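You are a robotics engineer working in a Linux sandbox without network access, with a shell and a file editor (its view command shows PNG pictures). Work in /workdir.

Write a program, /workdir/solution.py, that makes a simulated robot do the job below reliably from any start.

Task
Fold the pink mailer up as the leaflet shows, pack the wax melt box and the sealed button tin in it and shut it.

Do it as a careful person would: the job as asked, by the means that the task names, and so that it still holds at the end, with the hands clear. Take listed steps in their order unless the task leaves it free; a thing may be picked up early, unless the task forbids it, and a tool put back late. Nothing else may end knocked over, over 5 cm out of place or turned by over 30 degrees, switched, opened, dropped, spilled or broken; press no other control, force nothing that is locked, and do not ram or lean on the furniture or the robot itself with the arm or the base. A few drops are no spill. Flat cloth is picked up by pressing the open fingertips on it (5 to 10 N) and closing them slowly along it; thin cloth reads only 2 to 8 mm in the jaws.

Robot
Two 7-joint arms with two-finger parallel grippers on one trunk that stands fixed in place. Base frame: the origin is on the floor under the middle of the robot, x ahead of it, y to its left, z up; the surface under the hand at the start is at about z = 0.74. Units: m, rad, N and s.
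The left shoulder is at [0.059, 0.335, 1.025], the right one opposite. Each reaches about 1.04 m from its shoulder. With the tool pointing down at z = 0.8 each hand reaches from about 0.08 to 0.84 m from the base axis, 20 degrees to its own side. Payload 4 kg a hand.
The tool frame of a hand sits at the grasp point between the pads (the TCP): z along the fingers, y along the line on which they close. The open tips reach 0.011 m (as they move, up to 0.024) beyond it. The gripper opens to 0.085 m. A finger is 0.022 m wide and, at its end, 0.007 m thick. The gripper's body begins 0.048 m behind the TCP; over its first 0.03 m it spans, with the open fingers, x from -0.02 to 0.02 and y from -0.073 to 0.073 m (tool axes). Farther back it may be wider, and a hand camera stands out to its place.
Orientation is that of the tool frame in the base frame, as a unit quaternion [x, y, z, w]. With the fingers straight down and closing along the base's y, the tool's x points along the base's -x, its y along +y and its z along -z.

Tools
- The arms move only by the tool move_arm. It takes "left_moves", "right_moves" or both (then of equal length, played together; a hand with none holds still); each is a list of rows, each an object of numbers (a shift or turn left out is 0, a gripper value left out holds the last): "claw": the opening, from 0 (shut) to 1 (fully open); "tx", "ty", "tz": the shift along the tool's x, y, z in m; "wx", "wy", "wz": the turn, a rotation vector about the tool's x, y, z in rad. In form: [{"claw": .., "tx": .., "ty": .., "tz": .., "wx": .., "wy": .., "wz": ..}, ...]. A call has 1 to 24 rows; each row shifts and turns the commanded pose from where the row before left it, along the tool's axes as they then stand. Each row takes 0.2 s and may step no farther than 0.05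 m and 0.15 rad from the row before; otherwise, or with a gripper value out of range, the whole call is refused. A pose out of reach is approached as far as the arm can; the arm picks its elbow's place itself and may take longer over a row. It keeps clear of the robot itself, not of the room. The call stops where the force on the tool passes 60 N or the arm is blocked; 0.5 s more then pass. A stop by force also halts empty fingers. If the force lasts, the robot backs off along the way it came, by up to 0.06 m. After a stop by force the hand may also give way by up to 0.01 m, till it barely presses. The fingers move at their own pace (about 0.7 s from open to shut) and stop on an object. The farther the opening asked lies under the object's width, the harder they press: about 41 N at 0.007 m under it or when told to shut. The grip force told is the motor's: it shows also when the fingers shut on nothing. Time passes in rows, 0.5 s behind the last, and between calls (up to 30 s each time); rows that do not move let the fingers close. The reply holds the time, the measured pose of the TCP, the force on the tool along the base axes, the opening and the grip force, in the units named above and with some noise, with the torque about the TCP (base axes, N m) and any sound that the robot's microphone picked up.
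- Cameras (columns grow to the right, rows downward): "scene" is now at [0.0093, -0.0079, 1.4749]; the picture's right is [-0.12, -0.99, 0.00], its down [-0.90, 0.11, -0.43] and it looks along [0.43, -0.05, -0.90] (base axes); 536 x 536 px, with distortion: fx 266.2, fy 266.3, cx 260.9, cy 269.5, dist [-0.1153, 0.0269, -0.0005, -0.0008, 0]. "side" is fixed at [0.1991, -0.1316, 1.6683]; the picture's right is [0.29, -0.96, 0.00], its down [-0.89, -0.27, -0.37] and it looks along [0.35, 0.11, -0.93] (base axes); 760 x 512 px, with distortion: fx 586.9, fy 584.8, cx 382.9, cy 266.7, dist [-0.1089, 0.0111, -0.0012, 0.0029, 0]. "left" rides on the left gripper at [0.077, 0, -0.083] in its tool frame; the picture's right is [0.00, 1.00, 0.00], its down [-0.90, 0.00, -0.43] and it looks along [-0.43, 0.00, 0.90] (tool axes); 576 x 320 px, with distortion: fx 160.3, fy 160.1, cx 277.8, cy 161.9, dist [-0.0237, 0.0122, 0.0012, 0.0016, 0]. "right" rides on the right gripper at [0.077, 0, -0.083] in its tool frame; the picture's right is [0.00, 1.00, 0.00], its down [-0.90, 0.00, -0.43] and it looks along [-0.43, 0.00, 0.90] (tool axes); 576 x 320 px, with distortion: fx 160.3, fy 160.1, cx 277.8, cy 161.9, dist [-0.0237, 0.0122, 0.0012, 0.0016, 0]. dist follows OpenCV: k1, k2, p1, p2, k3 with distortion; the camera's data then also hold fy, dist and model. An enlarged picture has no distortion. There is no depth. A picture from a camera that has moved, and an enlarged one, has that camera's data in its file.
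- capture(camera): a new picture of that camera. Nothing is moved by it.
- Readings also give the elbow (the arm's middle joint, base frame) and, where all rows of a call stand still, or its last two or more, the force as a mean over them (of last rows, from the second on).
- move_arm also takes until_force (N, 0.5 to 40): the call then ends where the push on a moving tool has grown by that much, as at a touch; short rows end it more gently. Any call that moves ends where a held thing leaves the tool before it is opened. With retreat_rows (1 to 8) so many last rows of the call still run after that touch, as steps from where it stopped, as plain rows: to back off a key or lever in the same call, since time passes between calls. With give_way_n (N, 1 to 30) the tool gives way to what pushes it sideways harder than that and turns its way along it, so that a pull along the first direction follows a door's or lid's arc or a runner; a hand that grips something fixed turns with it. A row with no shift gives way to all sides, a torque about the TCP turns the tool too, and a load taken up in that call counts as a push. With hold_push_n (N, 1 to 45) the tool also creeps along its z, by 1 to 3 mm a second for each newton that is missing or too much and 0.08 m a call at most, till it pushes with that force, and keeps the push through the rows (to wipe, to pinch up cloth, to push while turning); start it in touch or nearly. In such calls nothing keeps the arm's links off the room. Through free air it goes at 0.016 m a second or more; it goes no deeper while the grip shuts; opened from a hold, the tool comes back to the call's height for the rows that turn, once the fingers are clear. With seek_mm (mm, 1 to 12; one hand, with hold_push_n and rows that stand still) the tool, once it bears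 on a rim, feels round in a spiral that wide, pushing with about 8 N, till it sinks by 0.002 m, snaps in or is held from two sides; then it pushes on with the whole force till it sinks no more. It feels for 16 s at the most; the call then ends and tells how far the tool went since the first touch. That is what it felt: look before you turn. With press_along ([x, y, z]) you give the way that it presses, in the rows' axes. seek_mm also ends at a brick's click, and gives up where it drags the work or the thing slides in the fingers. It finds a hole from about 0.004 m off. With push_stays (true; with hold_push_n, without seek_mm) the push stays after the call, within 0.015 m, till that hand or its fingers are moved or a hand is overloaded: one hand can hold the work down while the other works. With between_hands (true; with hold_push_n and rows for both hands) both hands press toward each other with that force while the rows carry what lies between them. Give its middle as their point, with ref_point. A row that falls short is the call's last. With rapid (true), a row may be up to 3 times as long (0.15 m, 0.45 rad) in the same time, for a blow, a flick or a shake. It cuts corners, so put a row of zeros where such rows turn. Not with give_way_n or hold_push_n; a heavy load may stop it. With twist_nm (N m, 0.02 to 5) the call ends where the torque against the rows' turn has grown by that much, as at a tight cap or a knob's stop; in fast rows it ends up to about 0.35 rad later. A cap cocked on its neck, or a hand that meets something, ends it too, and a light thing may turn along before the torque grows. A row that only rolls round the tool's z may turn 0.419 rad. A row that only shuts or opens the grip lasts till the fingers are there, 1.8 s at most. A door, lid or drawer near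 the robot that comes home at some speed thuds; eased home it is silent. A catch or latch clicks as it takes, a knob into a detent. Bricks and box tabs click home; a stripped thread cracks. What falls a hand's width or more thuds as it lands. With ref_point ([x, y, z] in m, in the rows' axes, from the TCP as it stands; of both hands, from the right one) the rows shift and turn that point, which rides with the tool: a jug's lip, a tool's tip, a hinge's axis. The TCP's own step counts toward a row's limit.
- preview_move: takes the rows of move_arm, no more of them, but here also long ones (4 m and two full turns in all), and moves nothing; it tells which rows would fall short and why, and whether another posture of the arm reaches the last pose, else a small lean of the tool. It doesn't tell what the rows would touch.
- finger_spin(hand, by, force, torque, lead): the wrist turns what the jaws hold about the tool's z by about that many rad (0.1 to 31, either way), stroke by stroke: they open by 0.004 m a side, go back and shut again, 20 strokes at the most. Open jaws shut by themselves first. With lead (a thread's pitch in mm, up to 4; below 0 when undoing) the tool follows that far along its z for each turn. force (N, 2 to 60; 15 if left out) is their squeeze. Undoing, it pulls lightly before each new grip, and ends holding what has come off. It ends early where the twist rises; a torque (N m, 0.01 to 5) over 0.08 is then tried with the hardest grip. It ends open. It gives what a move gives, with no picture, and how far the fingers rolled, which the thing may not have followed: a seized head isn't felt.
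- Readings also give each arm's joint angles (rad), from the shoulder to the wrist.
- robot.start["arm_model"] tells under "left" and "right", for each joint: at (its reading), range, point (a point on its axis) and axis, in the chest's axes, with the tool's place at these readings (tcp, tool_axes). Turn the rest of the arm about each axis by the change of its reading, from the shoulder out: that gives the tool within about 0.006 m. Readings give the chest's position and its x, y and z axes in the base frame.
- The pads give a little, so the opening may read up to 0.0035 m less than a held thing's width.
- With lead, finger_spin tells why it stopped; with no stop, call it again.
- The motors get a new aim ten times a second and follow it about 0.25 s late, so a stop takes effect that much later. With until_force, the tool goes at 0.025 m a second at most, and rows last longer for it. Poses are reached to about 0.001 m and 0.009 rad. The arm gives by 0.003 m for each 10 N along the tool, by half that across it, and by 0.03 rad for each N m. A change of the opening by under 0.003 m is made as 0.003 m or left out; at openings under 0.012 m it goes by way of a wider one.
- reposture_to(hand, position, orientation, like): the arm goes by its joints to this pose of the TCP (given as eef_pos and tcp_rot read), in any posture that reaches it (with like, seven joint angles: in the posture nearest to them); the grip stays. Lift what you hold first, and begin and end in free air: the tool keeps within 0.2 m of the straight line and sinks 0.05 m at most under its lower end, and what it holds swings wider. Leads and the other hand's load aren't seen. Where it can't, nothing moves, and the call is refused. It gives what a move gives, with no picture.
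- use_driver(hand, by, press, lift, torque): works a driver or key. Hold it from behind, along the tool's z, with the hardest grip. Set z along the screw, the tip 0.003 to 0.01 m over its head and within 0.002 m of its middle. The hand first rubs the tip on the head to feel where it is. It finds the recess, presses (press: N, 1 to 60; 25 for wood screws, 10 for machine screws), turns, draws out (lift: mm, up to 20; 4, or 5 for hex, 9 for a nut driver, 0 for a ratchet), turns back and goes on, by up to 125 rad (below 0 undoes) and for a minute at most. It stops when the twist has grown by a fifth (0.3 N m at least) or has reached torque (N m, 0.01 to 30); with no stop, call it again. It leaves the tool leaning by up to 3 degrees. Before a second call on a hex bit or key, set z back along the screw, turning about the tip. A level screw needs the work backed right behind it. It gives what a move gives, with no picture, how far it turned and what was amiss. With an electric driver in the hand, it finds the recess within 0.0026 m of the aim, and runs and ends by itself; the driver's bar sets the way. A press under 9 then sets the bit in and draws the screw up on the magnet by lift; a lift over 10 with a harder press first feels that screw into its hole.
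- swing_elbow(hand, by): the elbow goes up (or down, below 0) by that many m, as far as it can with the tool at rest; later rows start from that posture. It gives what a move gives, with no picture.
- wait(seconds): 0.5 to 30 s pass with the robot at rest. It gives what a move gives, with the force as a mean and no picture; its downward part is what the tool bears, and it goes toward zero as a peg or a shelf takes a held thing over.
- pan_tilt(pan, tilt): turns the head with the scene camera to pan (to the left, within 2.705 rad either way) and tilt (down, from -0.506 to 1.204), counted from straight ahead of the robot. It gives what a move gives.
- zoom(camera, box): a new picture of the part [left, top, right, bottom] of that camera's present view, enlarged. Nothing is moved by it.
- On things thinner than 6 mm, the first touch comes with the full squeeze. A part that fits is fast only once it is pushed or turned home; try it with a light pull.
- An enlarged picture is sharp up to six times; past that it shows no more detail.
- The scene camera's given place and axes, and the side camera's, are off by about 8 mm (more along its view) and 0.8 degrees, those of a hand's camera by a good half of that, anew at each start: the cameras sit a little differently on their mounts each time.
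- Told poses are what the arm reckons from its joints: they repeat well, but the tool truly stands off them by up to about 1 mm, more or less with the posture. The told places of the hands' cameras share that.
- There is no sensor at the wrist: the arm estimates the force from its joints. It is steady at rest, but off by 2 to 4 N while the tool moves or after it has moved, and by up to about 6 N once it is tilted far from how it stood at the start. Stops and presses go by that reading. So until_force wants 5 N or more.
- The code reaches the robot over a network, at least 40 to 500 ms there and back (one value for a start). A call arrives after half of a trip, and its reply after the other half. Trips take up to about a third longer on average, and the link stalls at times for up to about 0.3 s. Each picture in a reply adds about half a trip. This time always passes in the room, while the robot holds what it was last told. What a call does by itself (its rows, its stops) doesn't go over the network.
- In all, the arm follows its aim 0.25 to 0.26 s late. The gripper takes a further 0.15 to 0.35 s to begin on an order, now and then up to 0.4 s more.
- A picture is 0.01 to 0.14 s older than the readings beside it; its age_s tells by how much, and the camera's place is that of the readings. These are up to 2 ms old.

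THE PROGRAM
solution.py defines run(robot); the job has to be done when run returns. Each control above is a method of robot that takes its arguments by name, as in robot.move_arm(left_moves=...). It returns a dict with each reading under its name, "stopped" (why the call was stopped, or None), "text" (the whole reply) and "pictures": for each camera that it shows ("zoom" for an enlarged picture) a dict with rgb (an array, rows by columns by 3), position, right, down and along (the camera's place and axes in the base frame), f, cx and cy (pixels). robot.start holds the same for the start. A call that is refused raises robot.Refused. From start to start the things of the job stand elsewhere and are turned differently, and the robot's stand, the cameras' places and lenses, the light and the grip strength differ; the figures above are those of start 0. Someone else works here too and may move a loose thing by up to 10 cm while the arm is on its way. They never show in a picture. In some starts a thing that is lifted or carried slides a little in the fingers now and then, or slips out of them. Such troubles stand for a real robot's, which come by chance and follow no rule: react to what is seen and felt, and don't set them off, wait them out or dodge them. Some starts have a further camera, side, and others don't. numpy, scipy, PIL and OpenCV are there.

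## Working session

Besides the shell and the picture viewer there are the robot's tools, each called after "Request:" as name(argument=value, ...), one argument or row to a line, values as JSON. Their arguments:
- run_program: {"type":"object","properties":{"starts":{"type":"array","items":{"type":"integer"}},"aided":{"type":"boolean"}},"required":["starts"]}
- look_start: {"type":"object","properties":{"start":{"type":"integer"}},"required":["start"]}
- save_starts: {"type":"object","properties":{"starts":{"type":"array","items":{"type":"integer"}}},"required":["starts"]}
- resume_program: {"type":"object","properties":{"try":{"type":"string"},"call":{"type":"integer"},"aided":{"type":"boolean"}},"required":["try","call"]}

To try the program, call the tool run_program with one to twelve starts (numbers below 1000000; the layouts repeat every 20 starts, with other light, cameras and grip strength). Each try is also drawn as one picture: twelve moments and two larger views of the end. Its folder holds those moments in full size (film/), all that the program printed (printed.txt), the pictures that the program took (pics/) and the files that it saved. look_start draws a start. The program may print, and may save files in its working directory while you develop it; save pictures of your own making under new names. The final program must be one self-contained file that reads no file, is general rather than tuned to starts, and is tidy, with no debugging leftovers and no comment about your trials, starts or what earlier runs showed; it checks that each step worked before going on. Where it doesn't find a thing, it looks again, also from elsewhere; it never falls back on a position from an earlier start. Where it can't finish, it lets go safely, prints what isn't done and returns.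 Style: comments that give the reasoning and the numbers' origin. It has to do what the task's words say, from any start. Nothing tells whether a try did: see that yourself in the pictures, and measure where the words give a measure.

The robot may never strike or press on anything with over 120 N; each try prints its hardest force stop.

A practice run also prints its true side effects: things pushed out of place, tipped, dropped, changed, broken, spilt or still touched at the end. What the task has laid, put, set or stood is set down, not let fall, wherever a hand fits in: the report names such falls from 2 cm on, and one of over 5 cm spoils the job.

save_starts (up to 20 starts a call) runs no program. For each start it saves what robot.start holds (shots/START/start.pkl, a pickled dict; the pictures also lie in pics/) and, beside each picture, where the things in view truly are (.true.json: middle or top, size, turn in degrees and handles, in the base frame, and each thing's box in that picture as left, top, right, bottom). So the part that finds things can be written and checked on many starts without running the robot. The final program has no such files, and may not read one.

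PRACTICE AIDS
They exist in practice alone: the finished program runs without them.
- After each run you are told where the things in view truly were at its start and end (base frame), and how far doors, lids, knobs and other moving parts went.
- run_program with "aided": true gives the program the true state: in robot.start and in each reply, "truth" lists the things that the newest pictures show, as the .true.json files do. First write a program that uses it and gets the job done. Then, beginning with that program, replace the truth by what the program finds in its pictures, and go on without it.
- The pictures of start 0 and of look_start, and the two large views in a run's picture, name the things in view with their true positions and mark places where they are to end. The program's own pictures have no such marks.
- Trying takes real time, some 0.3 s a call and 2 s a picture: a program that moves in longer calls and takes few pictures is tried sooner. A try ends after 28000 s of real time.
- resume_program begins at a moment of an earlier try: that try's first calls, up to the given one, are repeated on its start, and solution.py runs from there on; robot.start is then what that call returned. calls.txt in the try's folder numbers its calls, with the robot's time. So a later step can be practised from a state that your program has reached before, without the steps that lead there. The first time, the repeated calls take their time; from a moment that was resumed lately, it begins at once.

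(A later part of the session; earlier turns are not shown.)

Request:
run_program(
  starts=[16,29,26,37,5,27,13,3,8,18,31,34],
  aided=true,
)

```text
start 16: the program ran to its end; ended at 718 s after 343 calls; force stops 0; side effects: none; picture: runs/057_start16/film.png
truly, at the start (base frame, m): pink mailer middle [0.39, 0.067, 0.741], turned -102.0 degrees; wax melt box middle [0.455, 0.369, 0.748], turned 107.0 degrees; pink mailer inside top [0.394, 0.066, 0.743], turned -102.0 degrees; sealed button tin middle [0.501, -0.154, 0.748], turned 51.0 degrees; pink mailer right lid wing middle [0.532, -0.072, 0.741], turned to 0.0 degrees (shut 90.0, open 0.0); pink mailer right back ear middle [0.448, -0.061, 0.741], turned to 0.0 degrees (shut 90.0, open 0.0); pink mailer left inner wall middle [0.431, 0.26, 0.741], turned to 0.0 degrees (shut 90.0, open 0.0); corrugated card layer middle [0.545, 0.562, 0.754], turned -90.0 degrees; pink mailer left wall top middle [0.424, 0.226, 0.741], turned to 0.0 degrees (shut 90.0, open 0.0); pink mailer right inner wall middle [0.348, -0.125, 0.741], turned to 0.0 degrees (shut 90.0, open 0.0); pink mailer right wall top middle [0.356, -0.091, 0.741], turned to 0.0 degrees (shut 90.0, open 0.0); blue daisy blotter middle [0.462, 0.562, 0.754], turned -90.0 degrees; pink mailer right outer wall middle [0.363, -0.056, 0.741], turned to -0.0 degrees (shut 90.0, open 0.0); pink mailer lid middle [0.554, 0.032, 0.741], turned to -0.0 degrees (shut 90.0, open 0.0); pink mailer tuck flap middle [0.632, 0.015, 0.741], turned to -0.0 degrees (shut 90.0, open 0.0); pink mailer back wall middle [0.473, 0.049, 0.741], turned to -0.0 degrees (shut 90.0, open 0.0)
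truly, at the end (base frame, m): pink mailer middle [0.454, 0.001, 0.741], turned -90.0 degrees; wax melt box middle [0.45, 0.043, 0.751], turned 1.0 degrees; pink mailer inside top [0.458, 0.001, 0.743], turned -90.0 degrees; sealed button tin middle [0.454, -0.017, 0.751], turned 135.0 degrees; brass v letter middle [0.54, -0.377, 0.754], turned -90.0 degrees; brass k letter middle [0.54, -0.427, 0.754], turned -90.0 degrees; corrugated card layer middle [0.379, 0.562, 0.754], turned -90.0 degrees; ribbed drying rack middle [0.421, 0.562, 0.746], turned -90.0 degrees; blue daisy blotter middle [0.462, 0.562, 0.754], turned -90.0 degrees; pink viola blotter middle [0.296, 0.562, 0.754], turned -90.0 degrees; brass diamond ornament middle [0.606, -0.377, 0.754], turned -90.0 degrees; brass e letter middle [0.606, -0.427, 0.754], turned -90.0 degrees; corrugated card layer middle [0.545, 0.562, 0.754], turned -90.0 degrees; pink mailer left wall top middle [0.453, 0.091, 0.806], turned to 92.6 degrees (shut 90.0, open 0.0); pink mailer right wall top middle [0.454, -0.089, 0.806], turned to 92.8 degrees (shut 90.0, open 0.0); green type tray middle [0.625, -0.402, 0.744], turned -90.0 degrees
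truly, parts that move: pink mailer right lid wing turns from 90 (shut) to 0 (open) degrees: 0 at the start, -5 to 172 on the way, 92.1 at the end; pink mailer right back ear turns from 90 (shut) to 0 (open) degrees: 0 at the start, -71.3 to 168.2 on the way, 89.5 at the end; pink mailer left inner wall turns from 90 (shut) to 0 (open) degrees: 0 at the start, 0 to 109.7 on the way, 86.8 at the end; pink mailer left wall top turns from 90 (shut) to 0 (open) degrees: 0 at the start, 0 to 99.4 on the way, 92.6 at the end; pink mailer right inner wall turns from 90 (shut) to 0 (open) degrees: 0 at the start, 0 to 100.1 on the way, 86.6 at the end; pink mailer right wall top turns from 90 (shut) to 0 (open) degrees: 0 at the start, 0 to 99.3 on the way, 92.8 at the end; pink mailer right outer wall turns from 90 (shut) to 0 (open) degrees: -0 at the start, -0 to 90.4 on the way, 89.6 at the end; pink mailer lid turns from 90 (shut) to 0 (open) degrees: -0 at the start, -59.1 to 91.4 on the way, 91.4 at the end
done

start 29: the program ran to its end; ended at 744 s after 379 calls; force stops 0; side effects: none; picture: runs/057_start29/film.png
truly, at the start (base frame, m): pink mailer middle [0.468, -0.027, 0.741], turned 39.0 degrees; wax melt box middle [0.608, 0.234, 0.748], turned 159.0 degrees; pink mailer inside top [0.465, -0.024, 0.743], turned 39.0 degrees; sealed button tin middle [0.584, -0.243, 0.748], turned -40.0 degrees; pink mailer left front ear middle [0.433, -0.163, 0.741], turned to -0.0 degrees (shut 90.0, open 0.0); pink mailer front wall middle [0.522, -0.093, 0.741], turned to 0.0 degrees (shut 90.0, open 0.0); pink mailer left outer wall middle [0.37, -0.107, 0.741], turned to -0.0 degrees (shut 90.0, open 0.0); pink mailer left wall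 top middle [0.343, -0.13, 0.741], turned to 0.0 degrees (shut 90.0, open 0.0); pink mailer left inner wall middle [0.315, -0.152, 0.741], turned to 0.0 degrees (shut 90.0, open 0.0); pink mailer right front ear middle [0.608, -0.02, 0.741], turned to -0.0 degrees (shut 90.0, open 0.0); pink mailer right lid wing middle [0.443, 0.17, 0.741], turned to 0.0 degrees (shut 90.0, open 0.0); pink mailer left back ear middle [0.328, -0.034, 0.741], turned to 0.0 degrees (shut 90.0, open 0.0); brass v letter middle [0.54, -0.477, 0.754], turned -90.0 degrees; pink mailer right back ear middle [0.503, 0.109, 0.741], turned to 0.0 degrees (shut 90.0, open 0.0); pink mailer back wall middle [0.414, 0.039, 0.741], turned to -0.0 degrees (shut 90.0, open 0.0); pink mailer right outer wall middle [0.566, 0.053, 0.741], turned to -0.0 degrees (shut 90.0, open 0.0)
truly, at the end (base frame, m): pink mailer middle [0.452, 0.002, 0.741], turned -90.0 degrees; wax melt box middle [0.449, 0.042, 0.751], turned 1.0 degrees; pink mailer inside top [0.456, 0.002, 0.743], turned -90.0 degrees; sealed button tin middle [0.45, -0.018, 0.751], turned -33.0 degrees; corrugated card layer middle [0.379, 0.462, 0.754], turned -90.0 degrees; ribbed drying rack middle [0.421, 0.462, 0.746], turned -90.0 degrees; blue daisy blotter middle [0.462, 0.462, 0.754], turned -90.0 degrees; pink viola blotter middle [0.296, 0.462, 0.754], turned -90.0 degrees; corrugated card layer middle [0.545, 0.462, 0.754], turned -90.0 degrees; brass v letter middle [0.54, -0.477, 0.754], turned -90.0 degrees; brass k letter middle [0.54, -0.527, 0.754], turned -90.0 degrees; brass diamond ornament middle [0.606, -0.477, 0.754], turned -90.0 degrees; pink mailer left wall top middle [0.451, 0.092, 0.806], turned to 93.0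 degrees (shut 90.0, open 0.0); pink mailer right wall top middle [0.452, -0.088, 0.806], turned to 92.1 degrees (shut 90.0, open 0.0); brass e letter middle [0.606, -0.527, 0.754], turned -90.0 degrees; brass wing nut middle [0.548, 0.598, 0.757], turned -90.0 degrees
truly, parts that move: pink mailer left front ear turns from 90 (shut) to 0 (open) degrees: -0 at the start, -5.5 to 172 on the way, 89.5 at the end; pink mailer front wall turns from 90 (shut) to 0 (open) degrees: 0 at the start, 0 to 137.6 on the way, 89.2 at the end; pink mailer left outer wall turns from 90 (shut) to 0 (open) degrees: -0 at the start, -1.5 to 90.4 on the way, 89.6 at the end; pink mailer left wall top turns from 90 (shut) to 0 (open) degrees: 0 at the start, 0 to 99.4 on the way, 93 at the end; pink mailer left inner wall turns from 90 (shut) to 0 (open) degrees: 0 at the start, 0 to 110.3 on the way, 86.4 at the end; pink mailer right front ear turns from 90 (shut) to 0 (open) degrees: -0 at the start, -5.5 to 167.9 on the way, 89.5 at the end; pink mailer right lid wing turns from 90 (shut) to 0 (open) degrees: 0 at the start, -6.3 to 172 on the way, 90.4 at the end; pink mailer left back ear turns from 90 (shut) to 0 (open) degrees: 0 at the start, -41.3 to 167.8 on the way, 89.5 at the end
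done

start 26: the program ran to its end; ended at 713 s after 363 calls; force stops 0; side effects: none; picture: runs/057_start26/film.png
truly, at the start (base frame, m): pink mailer middle [0.438, 0.03, 0.741], turned -75.0 degrees; wax melt box middle [0.508, 0.25, 0.748], turned -140.0 degrees; pink mailer inside top [0.442, 0.031, 0.743], turned -75.0 degrees; sealed button tin middle [0.485, -0.26, 0.748], turned 30.0 degrees; pink mailer right inner wall middle [0.489, -0.16, 0.741], turned to 0.0 degrees (shut 90.0, open 0.0); pink mailer right wall top middle [0.48, -0.126, 0.741], turned to 0.0 degrees (shut 90.0, open 0.0); pink mailer right outer wall middle [0.471, -0.091, 0.741], turned to -0.0 degrees (shut 90.0, open 0.0); pink mailer right back ear middle [0.548, -0.057, 0.741], turned to 0.0 degrees (shut 90.0, open 0.0); pink mailer right front ear middle [0.387, -0.101, 0.741], turned to -0.0 degrees (shut 90.0, open 0.0); pink mailer left outer wall middle [0.405, 0.152, 0.741], turned to -0.0 degrees (shut 90.0, open 0.0); pink mailer left wall top middle [0.395, 0.187, 0.741], turned to 0.0 degrees (shut 90.0, open 0.0); pink mailer right lid wing middle [0.628, -0.028, 0.741], turned to 0.0 degrees (shut 90.0, open 0.0); pink mailer left back ear middle [0.489, 0.161, 0.741], turned to 0.0 degrees (shut 90.0, open 0.0); pink mailer left inner wall middle [0.386, 0.221, 0.741], turned to 0.0 degrees (shut 90.0, open 0.0); pink mailer left front ear middle [0.327, 0.118, 0.741], turned to -0.0 degrees (shut 90.0, open 0.0); pink mailer left lid wing middle [0.572, 0.177, 0.741], turned to 0.0 degrees (shut 90.0, open 0.0)
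truly, at the end (base frame, m): pink mailer middle [0.456, 0.001, 0.741], turned -90.0 degrees; wax melt box middle [0.456, 0.041, 0.751], turned -179.0 degrees; pink mailer inside top [0.46, 0.001, 0.743], turned -90.0 degrees; sealed button tin middle [0.456, -0.018, 0.751], turned 33.0 degrees; pink viola blotter middle [0.346, 0.412, 0.754], turned -90.0 degrees; corrugated card layer middle [0.429, 0.412, 0.754], turned -90.0 degrees; ribbed drying rack middle [0.47, 0.412, 0.746], turned -90.0 degrees; blue daisy blotter middle [0.512, 0.412, 0.754], turned -90.0 degrees; corrugated card layer middle [0.595, 0.412, 0.754], turned -90.0 degrees; pink mailer left wall top middle [0.455, 0.091, 0.807], turned to 90.3 degrees (shut 90.0, open 0.0); pink mailer right wall top middle [0.456, -0.09, 0.806], turned to 92.3 degrees (shut 90.0, open 0.0); brass v letter middle [0.59, -0.527, 0.754], turned -90.0 degrees; flower press base middle [0.492, 0.62, 0.772], turned -90.0 degrees; brass wing nut middle [0.598, 0.548, 0.757], turned -90.0 degrees; pink mailer left front ear middle [0.426, 0.091, 0.773], turned to 89.5 degrees (shut 90.0, open 0.0); pink mailer right front ear middle [0.426, -0.09, 0.773], turned to 89.5 degrees (shut 90.0, open 0.0)
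truly, parts that move: pink mailer right inner wall turns from 90 (shut) to 0 (open) degrees: 0 at the start, 0 to 99.6 on the way, 87 at the end; pink mailer right wall top turns from 90 (shut) to 0 (open) degrees: 0 at the start, 0 to 99.4 on the way, 92.3 at the end; pink mailer right outer wall turns from 90 (shut) to 0 (open) degrees: -0 at the start, -0 to 90.4 on the way, 89.6 at the end; pink mailer right back ear turns from 90 (shut) to 0 (open) degrees: 0 at the start, -72.7 to 169.5 on the way, 89.5 at the end; pink mailer right front ear turns from 90 (shut) to 0 (open) degrees: -0 at the start, -4.6 to 168.8 on the way, 89.5 at the end; pink mailer left outer wall turns from 90 (shut) to 0 (open) degrees: -0 at the start, -1 to 90.4 on the way, 89.6 at the end; pink mailer left wall top turns from 90 (shut) to 0 (open) degrees: 0 at the start, 0 to 99.4 on the way, 90.3 at the end; pink mailer right lid wing turns from 90 (shut) to 0 (open) degrees: 0 at the start, -6 to 172 on the way, 89.7 at the end
pack the button tin: the fingers did not close on the button tin
done

start 37: the program ran to its end; ended at 721 s after 346 calls; force stops 0; side effects: none; picture: runs/057_start37/film.png
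truly, at the start (base frame, m): pink mailer middle [0.437, 0.087, 0.741], turned -67.0 degrees; wax melt box middle [0.661, 0.339, 0.748], turned -176.0 degrees; pink mailer inside top [0.441, 0.088, 0.743], turned -67.0 degrees; sealed button tin middle [0.482, -0.255, 0.748], turned -166.0 degrees; pink mailer left back ear middle [0.47, 0.224, 0.741], turned to 0.0 degrees (shut 90.0, open 0.0); pink mailer left lid wing middle [0.551, 0.25, 0.741], turned to 0.0 degrees (shut 90.0, open 0.0); pink mailer left wall top middle [0.374, 0.236, 0.741], turned to 0.0 degrees (shut 90.0, open 0.0); pink mailer left inner wall middle [0.36, 0.269, 0.741], turned to 0.0 degrees (shut 90.0, open 0.0); pink mailer left outer wall middle [0.388, 0.203, 0.741], turned to -0.0 degrees (shut 90.0, open 0.0); pink mailer back wall middle [0.515, 0.12, 0.741], turned to -0.0 degrees (shut 90.0, open 0.0); pink mailer lid middle [0.592, 0.152, 0.741], turned to -0.0 degrees (shut 90.0, open 0.0); pink mailer left front ear middle [0.316, 0.159, 0.741], turned to -0.0 degrees (shut 90.0, open 0.0); pink mailer right inner wall middle [0.513, -0.095, 0.741], turned to 0.0 degrees (shut 90.0, open 0.0); pink mailer right front ear middle [0.404, -0.05, 0.741], turned to -0.0 degrees (shut 90.0, open 0.0); pink mailer right wall top middle [0.5, -0.062, 0.741], turned to 0.0 degrees (shut 90.0, open 0.0); corrugated card layer middle [0.479, 0.512, 0.754], turned -90.0 degrees
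truly, at the end (base frame, m): pink mailer middle [0.452, 0.002, 0.741], turned -90.0 degrees; wax melt box middle [0.45, 0.043, 0.751], turned 0.0 degrees; pink mailer inside top [0.456, 0.002, 0.743], turned -90.0 degrees; sealed button tin middle [0.451, -0.019, 0.751], turned -159.0 degrees; pink viola blotter middle [0.396, 0.512, 0.754], turned -90.0 degrees; corrugated card layer middle [0.479, 0.512, 0.754], turned -90.0 degrees; ribbed drying rack middle [0.521, 0.512, 0.746], turned -90.0 degrees; blue daisy blotter middle [0.562, 0.512, 0.754], turned -90.0 degrees; pink mailer left wall top middle [0.452, 0.092, 0.806], turned to 93.0 degrees (shut 90.0, open 0.0); pink mailer right wall top middle [0.452, -0.089, 0.806], turned to 92.9 degrees (shut 90.0, open 0.0); brass v letter middle [0.64, -0.427, 0.754], turned -90.0 degrees; brass k letter middle [0.64, -0.477, 0.754], turned -90.0 degrees; pink mailer left front ear middle [0.422, 0.092, 0.773], turned to 89.5 degrees (shut 90.0, open 0.0); pink mailer left outer wall middle [0.452, 0.095, 0.774], turned to 89.6 degrees (shut 90.0, open 0.0); pink mailer right front ear middle [0.422, -0.088, 0.773], turned to 89.5 degrees (shut 90.0, open 0.0); pink mailer right outer wall middle [0.452, -0.092, 0.774], turned to 89.6 degrees (shut 90.0, open 0.0)
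truly, parts that move: pink mailer left back ear turns from 90 (shut) to 0 (open) degrees: 0 at the start, -40.9 to 166.8 on the way, 89.5 at the end; pink mailer left lid wing turns from 90 (shut) to 0 (open) degrees: 0 at the start, 0 to 172 on the way, 89.7 at the end; pink mailer left wall top turns from 90 (shut) to 0 (open) degrees: 0 at the start, 0 to 99.2 on the way, 93 at the end; pink mailer left inner wall turns from 90 (shut) to 0 (open) degrees: 0 at the start, 0 to 101.2 on the way, 86.4 at the end; pink mailer left outer wall turns from 90 (shut) to 0 (open) degrees: -0 at the start, -2 to 90.4 on the way, 89.6 at the end; pink mailer back wall turns from 90 (shut) to 0 (open) degrees: -0 at the start, -0.5 to 160.9 on the way, 91.2 at the end; pink mailer lid turns from 90 (shut) to 0 (open) degrees: -0 at the start, -59.7 to 91.4 on the way, 91.4 at the end; pink mailer left front ear turns from 90 (shut) to 0 (open) degrees: -0 at the start, -5.6 to 170.7 on the way, 89.5 at the end
done

start 5: the program ran to its end; ended at 800 s after 340 calls; force stops 0; side effects: none; picture: runs/057_start5/film.png
truly, at the start (base frame, m): pink mailer middle [0.453, -0.127, 0.741], turned -40.0 degrees; wax melt box middle [0.513, 0.176, 0.748], turned -124.0 degrees; pink mailer inside top [0.455, -0.124, 0.743], turned -40.0 degrees; sealed button tin middle [0.731, -0.321, 0.748], turned -84.0 degrees; pink mailer right front ear middle [0.485, -0.264, 0.741], turned to -0.0 degrees (shut 90.0, open 0.0); pink mailer left lid wing middle [0.48, 0.069, 0.741], turned to 0.0 degrees (shut 90.0, open 0.0); pink mailer right outer wall middle [0.549, -0.209, 0.741], turned to -0.0 degrees (shut 90.0, open 0.0); pink mailer front wall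 middle [0.398, -0.192, 0.741], turned to 0.0 degrees (shut 90.0, open 0.0); pink mailer left back ear middle [0.42, 0.009, 0.741], turned to 0.0 degrees (shut 90.0, open 0.0); pink mailer right wall top middle [0.577, -0.232, 0.741], turned to 0.0 degrees (shut 90.0, open 0.0); pink mailer right inner wall middle [0.603, -0.255, 0.741], turned to 0.0 degrees (shut 90.0, open 0.0); pink mailer lid middle [0.561, 0.001, 0.741], turned to -0.0 degrees (shut 90.0, open 0.0); pink mailer tuck flap middle [0.613, 0.062, 0.741], turned to -0.0 degrees (shut 90.0, open 0.0); pink mailer left wall top middle [0.329, -0.023, 0.741], turned to 0.0 degrees (shut 90.0, open 0.0); pink mailer right back ear middle [0.593, -0.136, 0.741], turned to 0.0 degrees (shut 90.0, open 0.0); pink mailer left outer wall middle [0.356, -0.046, 0.741], turned to -0.0 degrees (shut 90.0, open 0.0)
truly, at the end (base frame, m): pink mailer middle [0.456, 0.0, 0.741], turned -91.0 degrees; wax melt box middle [0.455, 0.04, 0.751], turned -180.0 degrees; pink mailer inside top [0.46, 0.0, 0.743], turned -91.0 degrees; sealed button tin middle [0.454, -0.019, 0.751], turned -56.0 degrees; corrugated card layer middle [0.379, 0.362, 0.754], turned -90.0 degrees; ribbed drying rack middle [0.421, 0.362, 0.746], turned -90.0 degrees; blue daisy blotter middle [0.462, 0.362, 0.754], turned -90.0 degrees; pink viola blotter middle [0.296, 0.362, 0.754], turned -90.0 degrees; corrugated card layer middle [0.545, 0.362, 0.754], turned -90.0 degrees; brass wing nut middle [0.548, 0.498, 0.757], turned -90.0 degrees; flower press base middle [0.442, 0.57, 0.772], turned -90.0 degrees; brass v letter middle [0.54, -0.577, 0.754], turned -90.0 degrees; pink mailer right wall top middle [0.455, -0.09, 0.806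], turned to 92.9 degrees (shut 90.0, open 0.0); pink mailer left wall top middle [0.457, 0.091, 0.806], turned to 92.7 degrees (shut 90.0, open 0.0); hardware block middle [0.548, 0.57, 0.747], turned -90.0 degrees; pink mailer left front ear middle [0.427, 0.091, 0.773], turned to 89.5 degrees (shut 90.0, open 0.0)
truly, parts that move: pink mailer right front ear turns from 90 (shut) to 0 (open) degrees: -0 at the start, -4.7 to 169.7 on the way, 89.5 at the end; pink mailer left lid wing turns from 90 (shut) to 0 (open) degrees: 0 at the start, 0 to 172 on the way, 90.2 at the end; pink mailer right outer wall turns from 90 (shut) to 0 (open) degrees: -0 at the start, -0 to 90.4 on the way, 89.6 at the end; pink mailer front wall turns from 90 (shut) to 0 (open) degrees: 0 at the start, 0 to 137.1 on the way, 89.2 at the end; pink mailer left back ear turns from 90 (shut) to 0 (open) degrees: 0 at the start, -31.7 to 169.2 on the way, 89.5 at the end; pink mailer right wall top turns from 90 (shut) to 0 (open) degrees: 0 at the start, 0 to 99.5 on the way, 92.9 at the end; pink mailer right inner wall turns from 90 (shut) to 0 (open) degrees: 0 at the start, 0 to 109.5 on the way, 86.4 at the end; pink mailer lid turns from 90 (shut) to 0 (open) degrees: -0 at the start, -55.3 to 91.4 on the way, 91.4 at the end
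done

start 27: the program ran to its end; ended at 787 s after 347 calls; force stops 0; side effects: none; picture: runs/057_start27/film.png
truly, at the start (base frame, m): pink mailer middle [0.403, 0.038, 0.741], turned -83.0 degrees; wax melt box middle [0.443, 0.327, 0.748], turned 121.0 degrees; pink mailer inside top [0.407, 0.039, 0.743], turned -83.0 degrees; sealed button tin middle [0.58, -0.164, 0.748], turned 47.0 degrees; pink mailer left inner wall middle [0.38, 0.234, 0.741], turned to 0.0 degrees (shut 90.0, open 0.0); pink mailer left lid wing middle [0.557, 0.163, 0.741], turned to 0.0 degrees (shut 90.0, open 0.0); corrugated card layer middle [0.545, 0.562, 0.754], turned -90.0 degrees; pink mailer left back ear middle [0.472, 0.16, 0.741], turned to 0.0 degrees (shut 90.0, open 0.0); blue daisy blotter middle [0.462, 0.562, 0.754], turned -90.0 degrees; pink mailer left wall top middle [0.384, 0.199, 0.741], turned to 0.0 degrees (shut 90.0, open 0.0); pink mailer right wall top middle [0.422, -0.122, 0.741], turned to 0.0 degrees (shut 90.0, open 0.0); pink mailer right outer wall middle [0.417, -0.087, 0.741], turned to -0.0 degrees (shut 90.0, open 0.0); ribbed drying rack middle [0.421, 0.562, 0.746], turned -90.0 degrees; pink mailer right inner wall middle [0.426, -0.157, 0.741], turned to 0.0 degrees (shut 90.0, open 0.0); pink mailer left outer wall middle [0.388, 0.163, 0.741], turned to -0.0 degrees (shut 90.0, open 0.0); pink mailer right back ear middle [0.499, -0.064, 0.741], turned to 0.0 degrees (shut 90.0, open 0.0)
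truly, at the end (base frame, m): pink mailer middle [0.453, 0.001, 0.741], turned -89.0 degrees; wax melt box middle [0.453, 0.041, 0.751], turned 1.0 degrees; sealed button tin middle [0.452, -0.018, 0.751], turned 46.0 degrees; brass v letter middle [0.54, -0.377, 0.754], turned -90.0 degrees; brass k letter middle [0.54, -0.427, 0.754], turned -90.0 degrees; corrugated card layer middle [0.379, 0.562, 0.754], turned -90.0 degrees; ribbed drying rack middle [0.421, 0.562, 0.746], turned -90.0 degrees; blue daisy blotter middle [0.462, 0.562, 0.754], turned -90.0 degrees; pink viola blotter middle [0.296, 0.562, 0.754], turned -90.0 degrees; brass diamond ornament middle [0.606, -0.377, 0.754], turned -90.0 degrees; brass e letter middle [0.606, -0.427, 0.754], turned -90.0 degrees; corrugated card layer middle [0.545, 0.562, 0.754], turned -90.0 degrees; pink mailer left wall top middle [0.453, 0.091, 0.806], turned to 92.7 degrees (shut 90.0, open 0.0); pink mailer right wall top middle [0.454, -0.089, 0.806], turned to 92.9 degrees (shut 90.0, open 0.0); green type tray middle [0.625, -0.402, 0.744], turned -90.0 degrees; pink mailer left front ear middle [0.423, 0.091, 0.773], turned to 89.5 degrees (shut 90.0, open 0.0)
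truly, parts that move: pink mailer left inner wall turns from 90 (shut) to 0 (open) degrees: 0 at the start, 0 to 105.4 on the way, 86.6 at the end; pink mailer left lid wing turns from 90 (shut) to 0 (open) degrees: 0 at the start, 0 to 172 on the way, 92.3 at the end; pink mailer left back ear turns from 90 (shut) to 0 (open) degrees: 0 at the start, -42.2 to 168.8 on the way, 89.5 at the end; pink mailer left wall top turns from 90 (shut) to 0 (open) degrees: 0 at the start, 0 to 99.4 on the way, 92.7 at the end; pink mailer right wall top turns from 90 (shut) to 0 (open) degrees: 0 at the start, 0 to 99.3 on the way, 92.9 at the end; pink mailer right outer wall turns from 90 (shut) to 0 (open) degrees: -0 at the start, -0 to 90.4 on the way, 89.6 at the end; pink mailer right inner wall turns from 90 (shut) to 0 (open) degrees: 0 at the start, 0 to 99.9 on the way, 86.5 at the end; pink mailer left outer wall turns from 90 (shut) to 0 (open) degrees: -0 at the start, -1.5 to 90.4 on the way, 89.6 at the end
done

start 13: the program ran to its end; ended at 745 s after 355 calls; force stops 0; side effects: none; picture: runs/057_start13/film.png
truly, at the start (base frame, m): pink mailer middle [0.371, -0.053, 0.741], turned -114.0 degrees; wax melt box middle [0.56, 0.224, 0.748], turned -100.0 degrees; pink mailer inside top [0.375, -0.055, 0.743], turned -114.0 degrees; sealed button tin middle [0.518, -0.306, 0.748], turned 82.0 degrees; pink mailer left inner wall middle [0.451, 0.127, 0.741], turned to 0.0 degrees (shut 90.0, open 0.0); pink mailer left wall top middle [0.437, 0.095, 0.741], turned to 0.0 degrees (shut 90.0, open 0.0); pink mailer left back ear middle [0.494, 0.016, 0.741], turned to 0.0 degrees (shut 90.0, open 0.0); pink mailer left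 outer wall middle [0.423, 0.062, 0.741], turned to -0.0 degrees (shut 90.0, open 0.0); pink mailer left lid wing middle [0.568, -0.025, 0.741], turned to 0.0 degrees (shut 90.0, open 0.0); pink mailer left front ear middle [0.341, 0.084, 0.741], turned to -0.0 degrees (shut 90.0, open 0.0); pink mailer right lid wing middle [0.482, -0.218, 0.741], turned to 0.0 degrees (shut 90.0, open 0.0); brass v letter middle [0.54, -0.527, 0.754], turned -90.0 degrees; brass diamond ornament middle [0.606, -0.527, 0.754], turned -90.0 degrees; pink mailer back wall middle [0.449, -0.088, 0.741], turned to -0.0 degrees (shut 90.0, open 0.0); pink mailer lid middle [0.525, -0.122, 0.741], turned to -0.0 degrees (shut 90.0, open 0.0); pink mailer right back ear middle [0.402, -0.19, 0.741], turned to 0.0 degrees (shut 90.0, open 0.0)
truly, at the end (base frame, m): pink mailer middle [0.454, 0.001, 0.741], turned -90.0 degrees; wax melt box middle [0.453, 0.043, 0.751], turned -180.0 degrees; pink mailer inside top [0.458, 0.001, 0.743], turned -90.0 degrees; sealed button tin middle [0.454, -0.019, 0.751], turned 99.0 degrees; corrugated card layer middle [0.379, 0.412, 0.754], turned -90.0 degrees; ribbed drying rack middle [0.421, 0.412, 0.746], turned -90.0 degrees; blue daisy blotter middle [0.462, 0.412, 0.754], turned -90.0 degrees; pink viola blotter middle [0.296, 0.412, 0.754], turned -90.0 degrees; corrugated card layer middle [0.545, 0.412, 0.754], turned -90.0 degrees; brass v letter middle [0.54, -0.527, 0.754], turned -90.0 degrees; brass wing nut middle [0.548, 0.548, 0.757], turned -90.0 degrees; pink mailer left wall top middle [0.454, 0.092, 0.806], turned to 92.9 degrees (shut 90.0, open 0.0); brass k letter middle [0.54, -0.577, 0.754], turned -90.0 degrees; pink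 mailer right wall top middle [0.454, -0.089, 0.806], turned to 92.9 degrees (shut 90.0, open 0.0); flower press base middle [0.442, 0.62, 0.772], turned -90.0 degrees; brass diamond ornament middle [0.606, -0.527, 0.754], turned -90.0 degrees
truly, parts that move: pink mailer left inner wall turns from 90 (shut) to 0 (open) degrees: 0 at the start, 0 to 108.2 on the way, 86.4 at the end; pink mailer left wall top turns from 90 (shut) to 0 (open) degrees: 0 at the start, 0 to 99.3 on the way, 92.9 at the end; pink mailer left back ear turns from 90 (shut) to 0 (open) degrees: 0 at the start, -40.9 to 169.3 on the way, 89.5 at the end; pink mailer left outer wall turns from 90 (shut) to 0 (open) degrees: -0 at the start, -1.3 to 90.4 on the way, 89.6 at the end; pink mailer left lid wing turns from 90 (shut) to 0 (open) degrees: 0 at the start, 0 to 172 on the way, 89.5 at the end; pink mailer left front ear turns from 90 (shut) to 0 (open) degrees: -0 at the start, -5.9 to 169.1 on the way, 89.5 at the end; pink mailer right lid wing turns from 90 (shut) to 0 (open) degrees: 0 at the start, -4.5 to 172 on the way, 91 at the end; pink mailer back wall turns from 90 (shut) to 0 (open) degrees: -0 at the start, -0.4 to 160.9 on the way, 91.2 at the end
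done

start 3: the program ran to its end; ended at 750 s after 344 calls; force stops 0; side effects: none; picture: runs/057_start3/film.png
truly, at the start (base frame, m): pink mailer middle [0.534, -0.122, 0.741], turned -59.0 degrees; wax melt box middle [0.531, 0.214, 0.748], turned -172.0 degrees; pink mailer inside top [0.537, -0.12, 0.743], turned -59.0 degrees; sealed button tin middle [0.631, -0.386, 0.748], turned 19.0 degrees; pink mailer right front ear middle [0.52, -0.262, 0.741], turned to -0.0 degrees (shut 90.0, open 0.0); pink mailer right inner wall middle [0.635, -0.291, 0.741], turned to 0.0 degrees (shut 90.0, open 0.0); pink mailer right wall top middle [0.617, -0.261, 0.741], turned to 0.0 degrees (shut 90.0, open 0.0); pink mailer right outer wall middle [0.599, -0.23, 0.741], turned to -0.0 degrees (shut 90.0, open 0.0); pink mailer left inner wall middle [0.432, 0.047, 0.741], turned to 0.0 degrees (shut 90.0, open 0.0); pink mailer left back ear middle [0.547, 0.018, 0.741], turned to 0.0 degrees (shut 90.0, open 0.0); pink mailer left lid wing middle [0.623, 0.055, 0.741], turned to 0.0 degrees (shut 90.0, open 0.0); brass v letter middle [0.64, -0.577, 0.754], turned -90.0 degrees; pink mailer left wall top middle [0.45, 0.017, 0.741], turned to 0.0 degrees (shut 90.0, open 0.0); pink mailer left outer wall middle [0.469, -0.014, 0.741], turned to -0.0 degrees (shut 90.0, open 0.0); pink mailer front wall middle [0.461, -0.166, 0.741], turned to 0.0 degrees (shut 90.0, open 0.0); corrugated card layer middle [0.479, 0.362, 0.754], turned -90.0 degrees
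truly, at the end (base frame, m): pink mailer middle [0.452, 0.001, 0.741], turned -90.0 degrees; wax melt box middle [0.453, 0.043, 0.751], turned 0.0 degrees; pink mailer inside top [0.456, 0.001, 0.743], turned -90.0 degrees; sealed button tin middle [0.451, -0.016, 0.751], turned 54.0 degrees; pink viola blotter middle [0.396, 0.362, 0.754], turned -90.0 degrees; corrugated card layer middle [0.479, 0.362, 0.754], turned -90.0 degrees; ribbed drying rack middle [0.521, 0.362, 0.746], turned -90.0 degrees; blue daisy blotter middle [0.562, 0.362, 0.754], turned -90.0 degrees; pink mailer left wall top middle [0.453, 0.092, 0.806], turned to 92.9 degrees (shut 90.0, open 0.0); flower press base middle [0.542, 0.57, 0.772], turned -90.0 degrees; pink mailer right wall top middle [0.452, -0.089, 0.806], turned to 92.9 degrees (shut 90.0, open 0.0); corrugated card layer middle [0.645, 0.362, 0.754], turned -90.0 degrees; pink mailer left front ear middle [0.423, 0.092, 0.773], turned to 89.5 degrees (shut 90.0, open 0.0); pink mailer left outer wall middle [0.453, 0.095, 0.774], turned to 89.6 degrees (shut 90.0, open 0.0); pink mailer right front ear middle [0.422, -0.089, 0.773], turned to 89.5 degrees (shut 90.0, open 0.0); pink mailer right outer wall middle [0.452, -0.092, 0.774], turned to 89.6 degrees (shut 90.0, open 0.0)
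truly, parts that move: pink mailer right front ear turns from 90 (shut) to 0 (open) degrees: -0 at the start, -4.4 to 165.8 on the way, 89.5 at the end; pink mailer right inner wall turns from 90 (shut) to 0 (open) degrees: 0 at the start, 0 to 100.1 on the way, 86.4 at the end; pink mailer right wall top turns from 90 (shut) to 0 (open) degrees: 0 at the start, -0.1 to 99.6 on the way, 92.9 at the end; pink mailer right outer wall turns from 90 (shut) to 0 (open) degrees: -0 at the start, -0 to 90.4 on the way, 89.6 at the end; pink mailer left inner wall turns from 90 (shut) to 0 (open) degrees: 0 at the start, -0.1 to 109.6 on the way, 86.4 at the end; pink mailer left back ear turns from 90 (shut) to 0 (open) degrees: 0 at the start, -38.1 to 169.1 on the way, 89.5 at the end; pink mailer left lid wing turns from 90 (shut) to 0 (open) degrees: 0 at the start, 0 to 172 on the way, 91.4 at the end; pink mailer left wall top turns from 90 (shut) to 0 (open) degrees: 0 at the start, -0.1 to 99.5 on the way, 92.9 at the end
done

start 8: the program ran to its end; ended at 763 s after 340 calls; force stops 0; side effects: none; picture: runs/057_start8/film.png
truly, at the start (base frame, m): pink mailer middle [0.386, 0.097, 0.741], turned -95.0 degrees; wax melt box middle [0.577, 0.315, 0.748], turned 28.0 degrees; pink mailer inside top [0.39, 0.096, 0.743], turned -95.0 degrees; sealed button tin middle [0.571, -0.136, 0.748], turned -112.0 degrees; pink mailer right inner wall middle [0.371, -0.1, 0.741], turned to 0.0 degrees (shut 90.0, open 0.0); pink mailer right wall top middle [0.373, -0.065, 0.741], turned to 0.0 degrees (shut 90.0, open 0.0); pink mailer right back ear middle [0.461, -0.023, 0.741], turned to 0.0 degrees (shut 90.0, open 0.0); pink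 mailer right outer wall middle [0.376, -0.029, 0.741], turned to -0.0 degrees (shut 90.0, open 0.0); pink mailer right lid wing middle [0.546, -0.022, 0.741], turned to 0.0 degrees (shut 90.0, open 0.0); pink mailer left inner wall middle [0.402, 0.293, 0.741], turned to 0.0 degrees (shut 90.0, open 0.0); pink mailer left wall top middle [0.4, 0.258, 0.741], turned to 0.0 degrees (shut 90.0, open 0.0); pink mailer left back ear middle [0.479, 0.203, 0.741], turned to 0.0 degrees (shut 90.0, open 0.0); pink mailer left outer wall middle [0.397, 0.222, 0.741], turned to -0.0 degrees (shut 90.0, open 0.0); pink mailer right front ear middle [0.294, -0.009, 0.741], turned to -0.0 degrees (shut 90.0, open 0.0); pink mailer left lid wing middle [0.563, 0.189, 0.741], turned to 0.0 degrees (shut 90.0, open 0.0); pink mailer back wall middle [0.471, 0.09, 0.741], turned to -0.0 degrees (shut 90.0, open 0.0)
truly, at the end (base frame, m): pink mailer middle [0.453, 0.001, 0.741], turned -89.0 degrees; wax melt box middle [0.451, 0.041, 0.751], turned 1.0 degrees; pink mailer inside top [0.457, 0.002, 0.743], turned -89.0 degrees; sealed button tin middle [0.452, -0.018, 0.751], turned -115.0 degrees; corrugated card layer middle [0.379, 0.512, 0.754], turned -90.0 degrees; ribbed drying rack middle [0.42, 0.512, 0.746], turned -90.0 degrees; blue daisy blotter middle [0.462, 0.512, 0.754], turned -90.0 degrees; brass v letter middle [0.54, -0.427, 0.754], turned -90.0 degrees; pink viola blotter middle [0.296, 0.512, 0.754], turned -90.0 degrees; brass k letter middle [0.54, -0.477, 0.754], turned -90.0 degrees; corrugated card layer middle [0.545, 0.512, 0.754], turned -90.0 degrees; brass diamond ornament middle [0.606, -0.427, 0.754], turned -90.0 degrees; brass e letter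 middle [0.606, -0.477, 0.754], turned -90.0 degrees; pink mailer left wall top middle [0.452, 0.092, 0.806], turned to 92.9 degrees (shut 90.0, open 0.0); pink mailer right wall top middle [0.454, -0.089, 0.806], turned to 91.7 degrees (shut 90.0, open 0.0); green type tray middle [0.625, -0.452, 0.744], turned -90.0 degrees
truly, parts that move: pink mailer right inner wall turns from 90 (shut) to 0 (open) degrees: 0 at the start, 0 to 109.5 on the way, 87.6 at the end; pink mailer right wall top turns from 90 (shut) to 0 (open) degrees: 0 at the start, -0.1 to 99.5 on the way, 91.7 at the end; pink mailer right back ear turns from 90 (shut) to 0 (open) degrees: 0 at the start, -64.1 to 164.3 on the way, 89.5 at the end; pink mailer right outer wall turns from 90 (shut) to 0 (open) degrees: -0 at the start, -0 to 90.4 on the way, 89.6 at the end; pink mailer right lid wing turns from 90 (shut) to 0 (open) degrees: 0 at the start, -3.6 to 172 on the way, 91.7 at the end; pink mailer left inner wall turns from 90 (shut) to 0 (open) degrees: 0 at the start, 0 to 99.6 on the way, 86.4 at the end; pink mailer left wall top turns from 90 (shut) to 0 (open) degrees: 0 at the start, 0 to 98.4 on the way, 92.9 at the end; pink mailer left back ear turns from 90 (shut) to 0 (open) degrees: 0 at the start, -34.1 to 167.2 on the way, 89.5 at the end
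done

start 18: the program ran to its end; ended at 790 s after 321 calls; force stops 0; side effects: none; picture: runs/057_start18/film.png
truly, at the start (base frame, m): pink mailer middle [0.457, 0.015, 0.741], turned -83.0 degrees; wax melt box middle [0.66, 0.242, 0.748], turned -19.0 degrees; pink mailer inside top [0.461, 0.015, 0.743], turned -83.0 degrees; sealed button tin middle [0.617, -0.223, 0.748], turned -36.0 degrees; pink mailer right inner wall middle [0.482, -0.181, 0.741], turned to 0.0 degrees (shut 90.0, open 0.0); pink mailer right wall top middle [0.477, -0.146, 0.741], turned to 0.0 degrees (shut 90.0, open 0.0); pink mailer right outer wall middle [0.473, -0.11, 0.741], turned to -0.0 degrees (shut 90.0, open 0.0); pink mailer right back ear middle [0.554, -0.087, 0.741], turned to 0.0 degrees (shut 90.0, open 0.0); pink mailer left inner wall middle [0.432, 0.21, 0.741], turned to 0.0 degrees (shut 90.0, open 0.0); pink mailer left wall top middle [0.436, 0.175, 0.741], turned to 0.0 degrees (shut 90.0, open 0.0); pink mailer left outer wall middle [0.441, 0.139, 0.741], turned to -0.0 degrees (shut 90.0, open 0.0); pink mailer right front ear middle [0.388, -0.108, 0.741], turned to -0.0 degrees (shut 90.0, open 0.0); pink mailer left back ear middle [0.525, 0.137, 0.741], turned to 0.0 degrees (shut 90.0, open 0.0); pink mailer right lid wing middle [0.637, -0.069, 0.741], turned to 0.0 degrees (shut 90.0, open 0.0); blue daisy blotter middle [0.512, 0.412, 0.754], turned -90.0 degrees; corrugated card layer middle [0.429, 0.412, 0.754], turned -90.0 degrees
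truly, at the end (base frame, m): pink mailer middle [0.452, 0.001, 0.741], turned -90.0 degrees; wax melt box middle [0.457, 0.042, 0.751], turned -179.0 degrees; pink mailer inside top [0.456, 0.001, 0.743], turned -90.0 degrees; sealed button tin middle [0.453, -0.018, 0.751], turned -17.0 degrees; pink viola blotter middle [0.346, 0.412, 0.754], turned -90.0 degrees; corrugated card layer middle [0.429, 0.412, 0.754], turned -90.0 degrees; ribbed drying rack middle [0.471, 0.412, 0.746], turned -90.0 degrees; blue daisy blotter middle [0.512, 0.412, 0.754], turned -90.0 degrees; corrugated card layer middle [0.595, 0.412, 0.754], turned -90.0 degrees; pink mailer left wall top middle [0.452, 0.091, 0.806], turned to 92.9 degrees (shut 90.0, open 0.0); brass v letter middle [0.59, -0.527, 0.754], turned -90.0 degrees; pink mailer right wall top middle [0.452, -0.089, 0.806], turned to 92.9 degrees (shut 90.0, open 0.0); flower press base middle [0.492, 0.62, 0.772], turned -90.0 degrees; brass wing nut middle [0.598, 0.548, 0.757], turned -90.0 degrees; pink mailer left front ear middle [0.423, 0.091, 0.773], turned to 89.5 degrees (shut 90.0, open 0.0); pink mailer left outer wall middle [0.452, 0.094, 0.774], turned to 89.6 degrees (shut 90.0, open 0.0)
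truly, parts that move: pink mailer right inner wall turns from 90 (shut) to 0 (open) degrees: 0 at the start, 0 to 106.7 on the way, 86.4 at the end; pink mailer right wall top turns from 90 (shut) to 0 (open) degrees: 0 at the start, 0 to 99.4 on the way, 92.9 at the end; pink mailer right outer wall turns from 90 (shut) to 0 (open) degrees: -0 at the start, -0 to 90.4 on the way, 89.6 at the end; pink mailer right back ear turns from 90 (shut) to 0 (open) degrees: 0 at the start, -68.5 to 169 on the way, 89.5 at the end; pink mailer left inner wall turns from 90 (shut) to 0 (open) degrees: 0 at the start, 0 to 106.9 on the way, 86.4 at the end; pink mailer left wall top turns from 90 (shut) to 0 (open) degrees: 0 at the start, 0 to 99.2 on the way, 92.9 at the end; pink mailer left outer wall turns from 90 (shut) to 0 (open) degrees: -0 at the start, -1 to 90.4 on the way, 89.6 at the end; pink mailer right front ear turns from 90 (shut) to 0 (open) degrees: -0 at the start, -7.9 to 168.9 on the way, 89.5 at the end
done

start 31: the program ran to its end; ended at 696 s after 327 calls; force stops 0; side effects: none; picture: runs/057_start31/film.png
truly, at the start (base frame, m): pink mailer middle [0.416, 0.026, 0.741], turned -70.0 degrees; wax melt box middle [0.667, 0.277, 0.748], turned 98.0 degrees; pink mailer inside top [0.42, 0.028, 0.743], turned -70.0 degrees; sealed button tin middle [0.635, -0.232, 0.748], turned -180.0 degrees; pink mailer right inner wall middle [0.482, -0.159, 0.741], turned to 0.0 degrees (shut 90.0, open 0.0); pink mailer right wall top middle [0.47, -0.126, 0.741], turned to 0.0 degrees (shut 90.0, open 0.0); pink mailer right outer wall middle [0.458, -0.092, 0.741], turned to -0.0 degrees (shut 90.0, open 0.0); flower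 press base middle [0.492, 0.67, 0.772], turned -90.0 degrees; pink mailer right back ear middle [0.533, -0.052, 0.741], turned to 0.0 degrees (shut 90.0, open 0.0); pink mailer right front ear middle [0.375, -0.108, 0.741], turned to -0.0 degrees (shut 90.0, open 0.0); pink mailer right lid wing middle [0.61, -0.017, 0.741], turned to 0.0 degrees (shut 90.0, open 0.0); steel washer middle [0.598, 0.645, 0.756], turned -90.0 degrees; corrugated card layer middle [0.429, 0.462, 0.754], turned -90.0 degrees; pink viola blotter middle [0.346, 0.462, 0.754], turned -90.0 degrees; pink mailer back wall middle [0.496, 0.055, 0.741], turned to -0.0 degrees (shut 90.0, open 0.0); brass wing nut middle [0.598, 0.598, 0.757], turned -90.0 degrees
truly, at the end (base frame, m): pink mailer middle [0.454, 0.0, 0.741], turned -89.0 degrees; wax melt box middle [0.453, 0.041, 0.751], turned 1.0 degrees; pink mailer inside top [0.458, 0.0, 0.743], turned -89.0 degrees; sealed button tin middle [0.454, -0.019, 0.751], turned -160.0 degrees; pink viola blotter middle [0.346, 0.462, 0.754], turned -90.0 degrees; corrugated card layer middle [0.429, 0.462, 0.754], turned -90.0 degrees; ribbed drying rack middle [0.471, 0.462, 0.746], turned -90.0 degrees; blue daisy blotter middle [0.512, 0.462, 0.754], turned -90.0 degrees; brass v letter middle [0.59, -0.477, 0.754], turned -90.0 degrees; corrugated card layer middle [0.595, 0.462, 0.754], turned -90.0 degrees; pink mailer right wall top middle [0.455, -0.091, 0.806], turned to 92.9 degrees (shut 90.0, open 0.0); pink mailer left wall top middle [0.453, 0.09, 0.806], turned to 92.1 degrees (shut 90.0, open 0.0); brass k letter middle [0.59, -0.527, 0.754], turned -90.0 degrees; pink mailer right front ear middle [0.425, -0.091, 0.773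], turned to 89.5 degrees (shut 90.0, open 0.0); pink mailer right outer wall middle [0.455, -0.094, 0.774], turned to 89.6 degrees (shut 90.0, open 0.0); pink mailer left front ear middle [0.423, 0.089, 0.773], turned to 89.5 degrees (shut 90.0, open 0.0)
truly, parts that move: pink mailer right inner wall turns from 90 (shut) to 0 (open) degrees: 0 at the start, 0 to 103.5 on the way, 86.5 at the end; pink mailer right wall top turns from 90 (shut) to 0 (open) degrees: 0 at the start, 0 to 99.5 on the way, 92.9 at the end; pink mailer right outer wall turns from 90 (shut) to 0 (open) degrees: -0 at the start, -0 to 90.4 on the way, 89.6 at the end; pink mailer right back ear turns from 90 (shut) to 0 (open) degrees: 0 at the start, -72.2 to 168 on the way, 89.5 at the end; pink mailer right front ear turns from 90 (shut) to 0 (open) degrees: -0 at the start, -4.5 to 170.7 on the way, 89.5 at the end; pink mailer right lid wing turns from 90 (shut) to 0 (open) degrees: 0 at the start, -5 to 172 on the way, 90.5 at the end; pink mailer back wall turns from 90 (shut) to 0 (open) degrees: -0 at the start, -0.4 to 160.5 on the way, 91.2 at the end; pink mailer left inner wall turns from 90 (shut) to 0 (open) degrees: 0 at the start, 0 to 109.8 on the way, 87.3 at the end
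done

start 34: the program ran to its end; ended at 724 s after 320 calls; force stops 0; side effects: none; picture: runs/057_start34/film.png
truly, at the start (base frame, m): pink mailer middle [0.467, 0.028, 0.741], turned -98.0 degrees; wax melt box middle [0.659, 0.204, 0.748], turned 14.0 degrees; pink mailer inside top [0.471, 0.027, 0.743], turned -98.0 degrees; sealed button tin middle [0.675, -0.217, 0.748], turned 119.0 degrees; pink mailer right inner wall middle [0.442, -0.168, 0.741], turned to 0.0 degrees (shut 90.0, open 0.0); pink mailer right wall top middle [0.446, -0.133, 0.741], turned to 0.0 degrees (shut 90.0, open 0.0); pink mailer left wall top middle [0.489, 0.188, 0.741], turned to 0.0 degrees (shut 90.0, open 0.0); pink mailer left outer wall middle [0.484, 0.152, 0.741], turned to -0.0 degrees (shut 90.0, open 0.0); pink mailer left inner wall middle [0.493, 0.223, 0.741], turned to 0.0 degrees (shut 90.0, open 0.0); pink mailer right outer wall middle [0.451, -0.097, 0.741], turned to -0.0 degrees (shut 90.0, open 0.0); pink mailer left back ear middle [0.565, 0.129, 0.741], turned to 0.0 degrees (shut 90.0, open 0.0); pink mailer right back ear middle [0.535, -0.096, 0.741], turned to 0.0 degrees (shut 90.0, open 0.0); pink mailer left front ear middle [0.399, 0.151, 0.741], turned to -0.0 degrees (shut 90.0, open 0.0); pink mailer right lid wing middle [0.62, -0.1, 0.741], turned to 0.0 degrees (shut 90.0, open 0.0); pink mailer right front ear middle [0.37, -0.074, 0.741], turned to -0.0 degrees (shut 90.0, open 0.0); pink mailer left lid wing middle [0.648, 0.11, 0.741], turned to 0.0 degrees (shut 90.0, open 0.0)
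truly, at the end (base frame, m): pink mailer middle [0.454, 0.0, 0.741], turned -89.0 degrees; wax melt box middle [0.454, 0.041, 0.751], turned 1.0 degrees; pink mailer inside top [0.458, 0.0, 0.743], turned -89.0 degrees; sealed button tin middle [0.455, -0.018, 0.751], turned 138.0 degrees; pink viola blotter middle [0.396, 0.412, 0.754], turned -90.0 degrees; corrugated card layer middle [0.479, 0.412, 0.754], turned -90.0 degrees; ribbed drying rack middle [0.521, 0.412, 0.746], turned -90.0 degrees; blue daisy blotter middle [0.562, 0.412, 0.754], turned -90.0 degrees; pink mailer left wall top middle [0.453, 0.091, 0.806], turned to 92.9 degrees (shut 90.0, open 0.0); pink mailer right wall top middle [0.456, -0.09, 0.806], turned to 92.9 degrees (shut 90.0, open 0.0); corrugated card layer middle [0.645, 0.412, 0.754], turned -90.0 degrees; pink mailer left front ear middle [0.424, 0.09, 0.773], turned to 89.5 degrees (shut 90.0, open 0.0); pink mailer right front ear middle [0.426, -0.09, 0.773], turned to 89.5 degrees (shut 90.0, open 0.0); pink mailer left outer wall middle [0.453, 0.094, 0.774], turned to 89.6 degrees (shut 90.0, open 0.0); pink mailer right outer wall middle [0.456, -0.093, 0.774], turned to 89.6 degrees (shut 90.0, open 0.0); pink mailer left inner wall middle [0.453, 0.087, 0.774], turned to 86.5 degrees (shut 90.0, open 0.0)
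truly, parts that move: pink mailer right inner wall turns from 90 (shut) to 0 (open) degrees: 0 at the start, 0 to 103.9 on the way, 86.4 at the end; pink mailer right wall top turns from 90 (shut) to 0 (open) degrees: 0 at the start, 0 to 99.4 on the way, 92.9 at the end; pink mailer left wall top turns from 90 (shut) to 0 (open) degrees: 0 at the start, 0 to 98.7 on the way, 92.9 at the end; pink mailer left outer wall turns from 90 (shut) to 0 (open) degrees: -0 at the start, -0 to 90.4 on the way, 89.6 at the end; pink mailer left inner wall turns from 90 (shut) to 0 (open) degrees: 0 at the start, 0 to 110.3 on the way, 86.5 at the end; pink mailer right outer wall turns from 90 (shut) to 0 (open) degrees: -0 at the start, -0 to 90.4 on the way, 89.6 at the end; pink mailer left back ear turns from 90 (shut) to 0 (open) degrees: 0 at the start, -34.2 to 168.8 on the way, 89.5 at the end; pink mailer right back ear turns from 90 (shut) to 0 (open) degrees: 0 at the start, -64.3 to 166.9 on the way, 89.5 at the end
done
```

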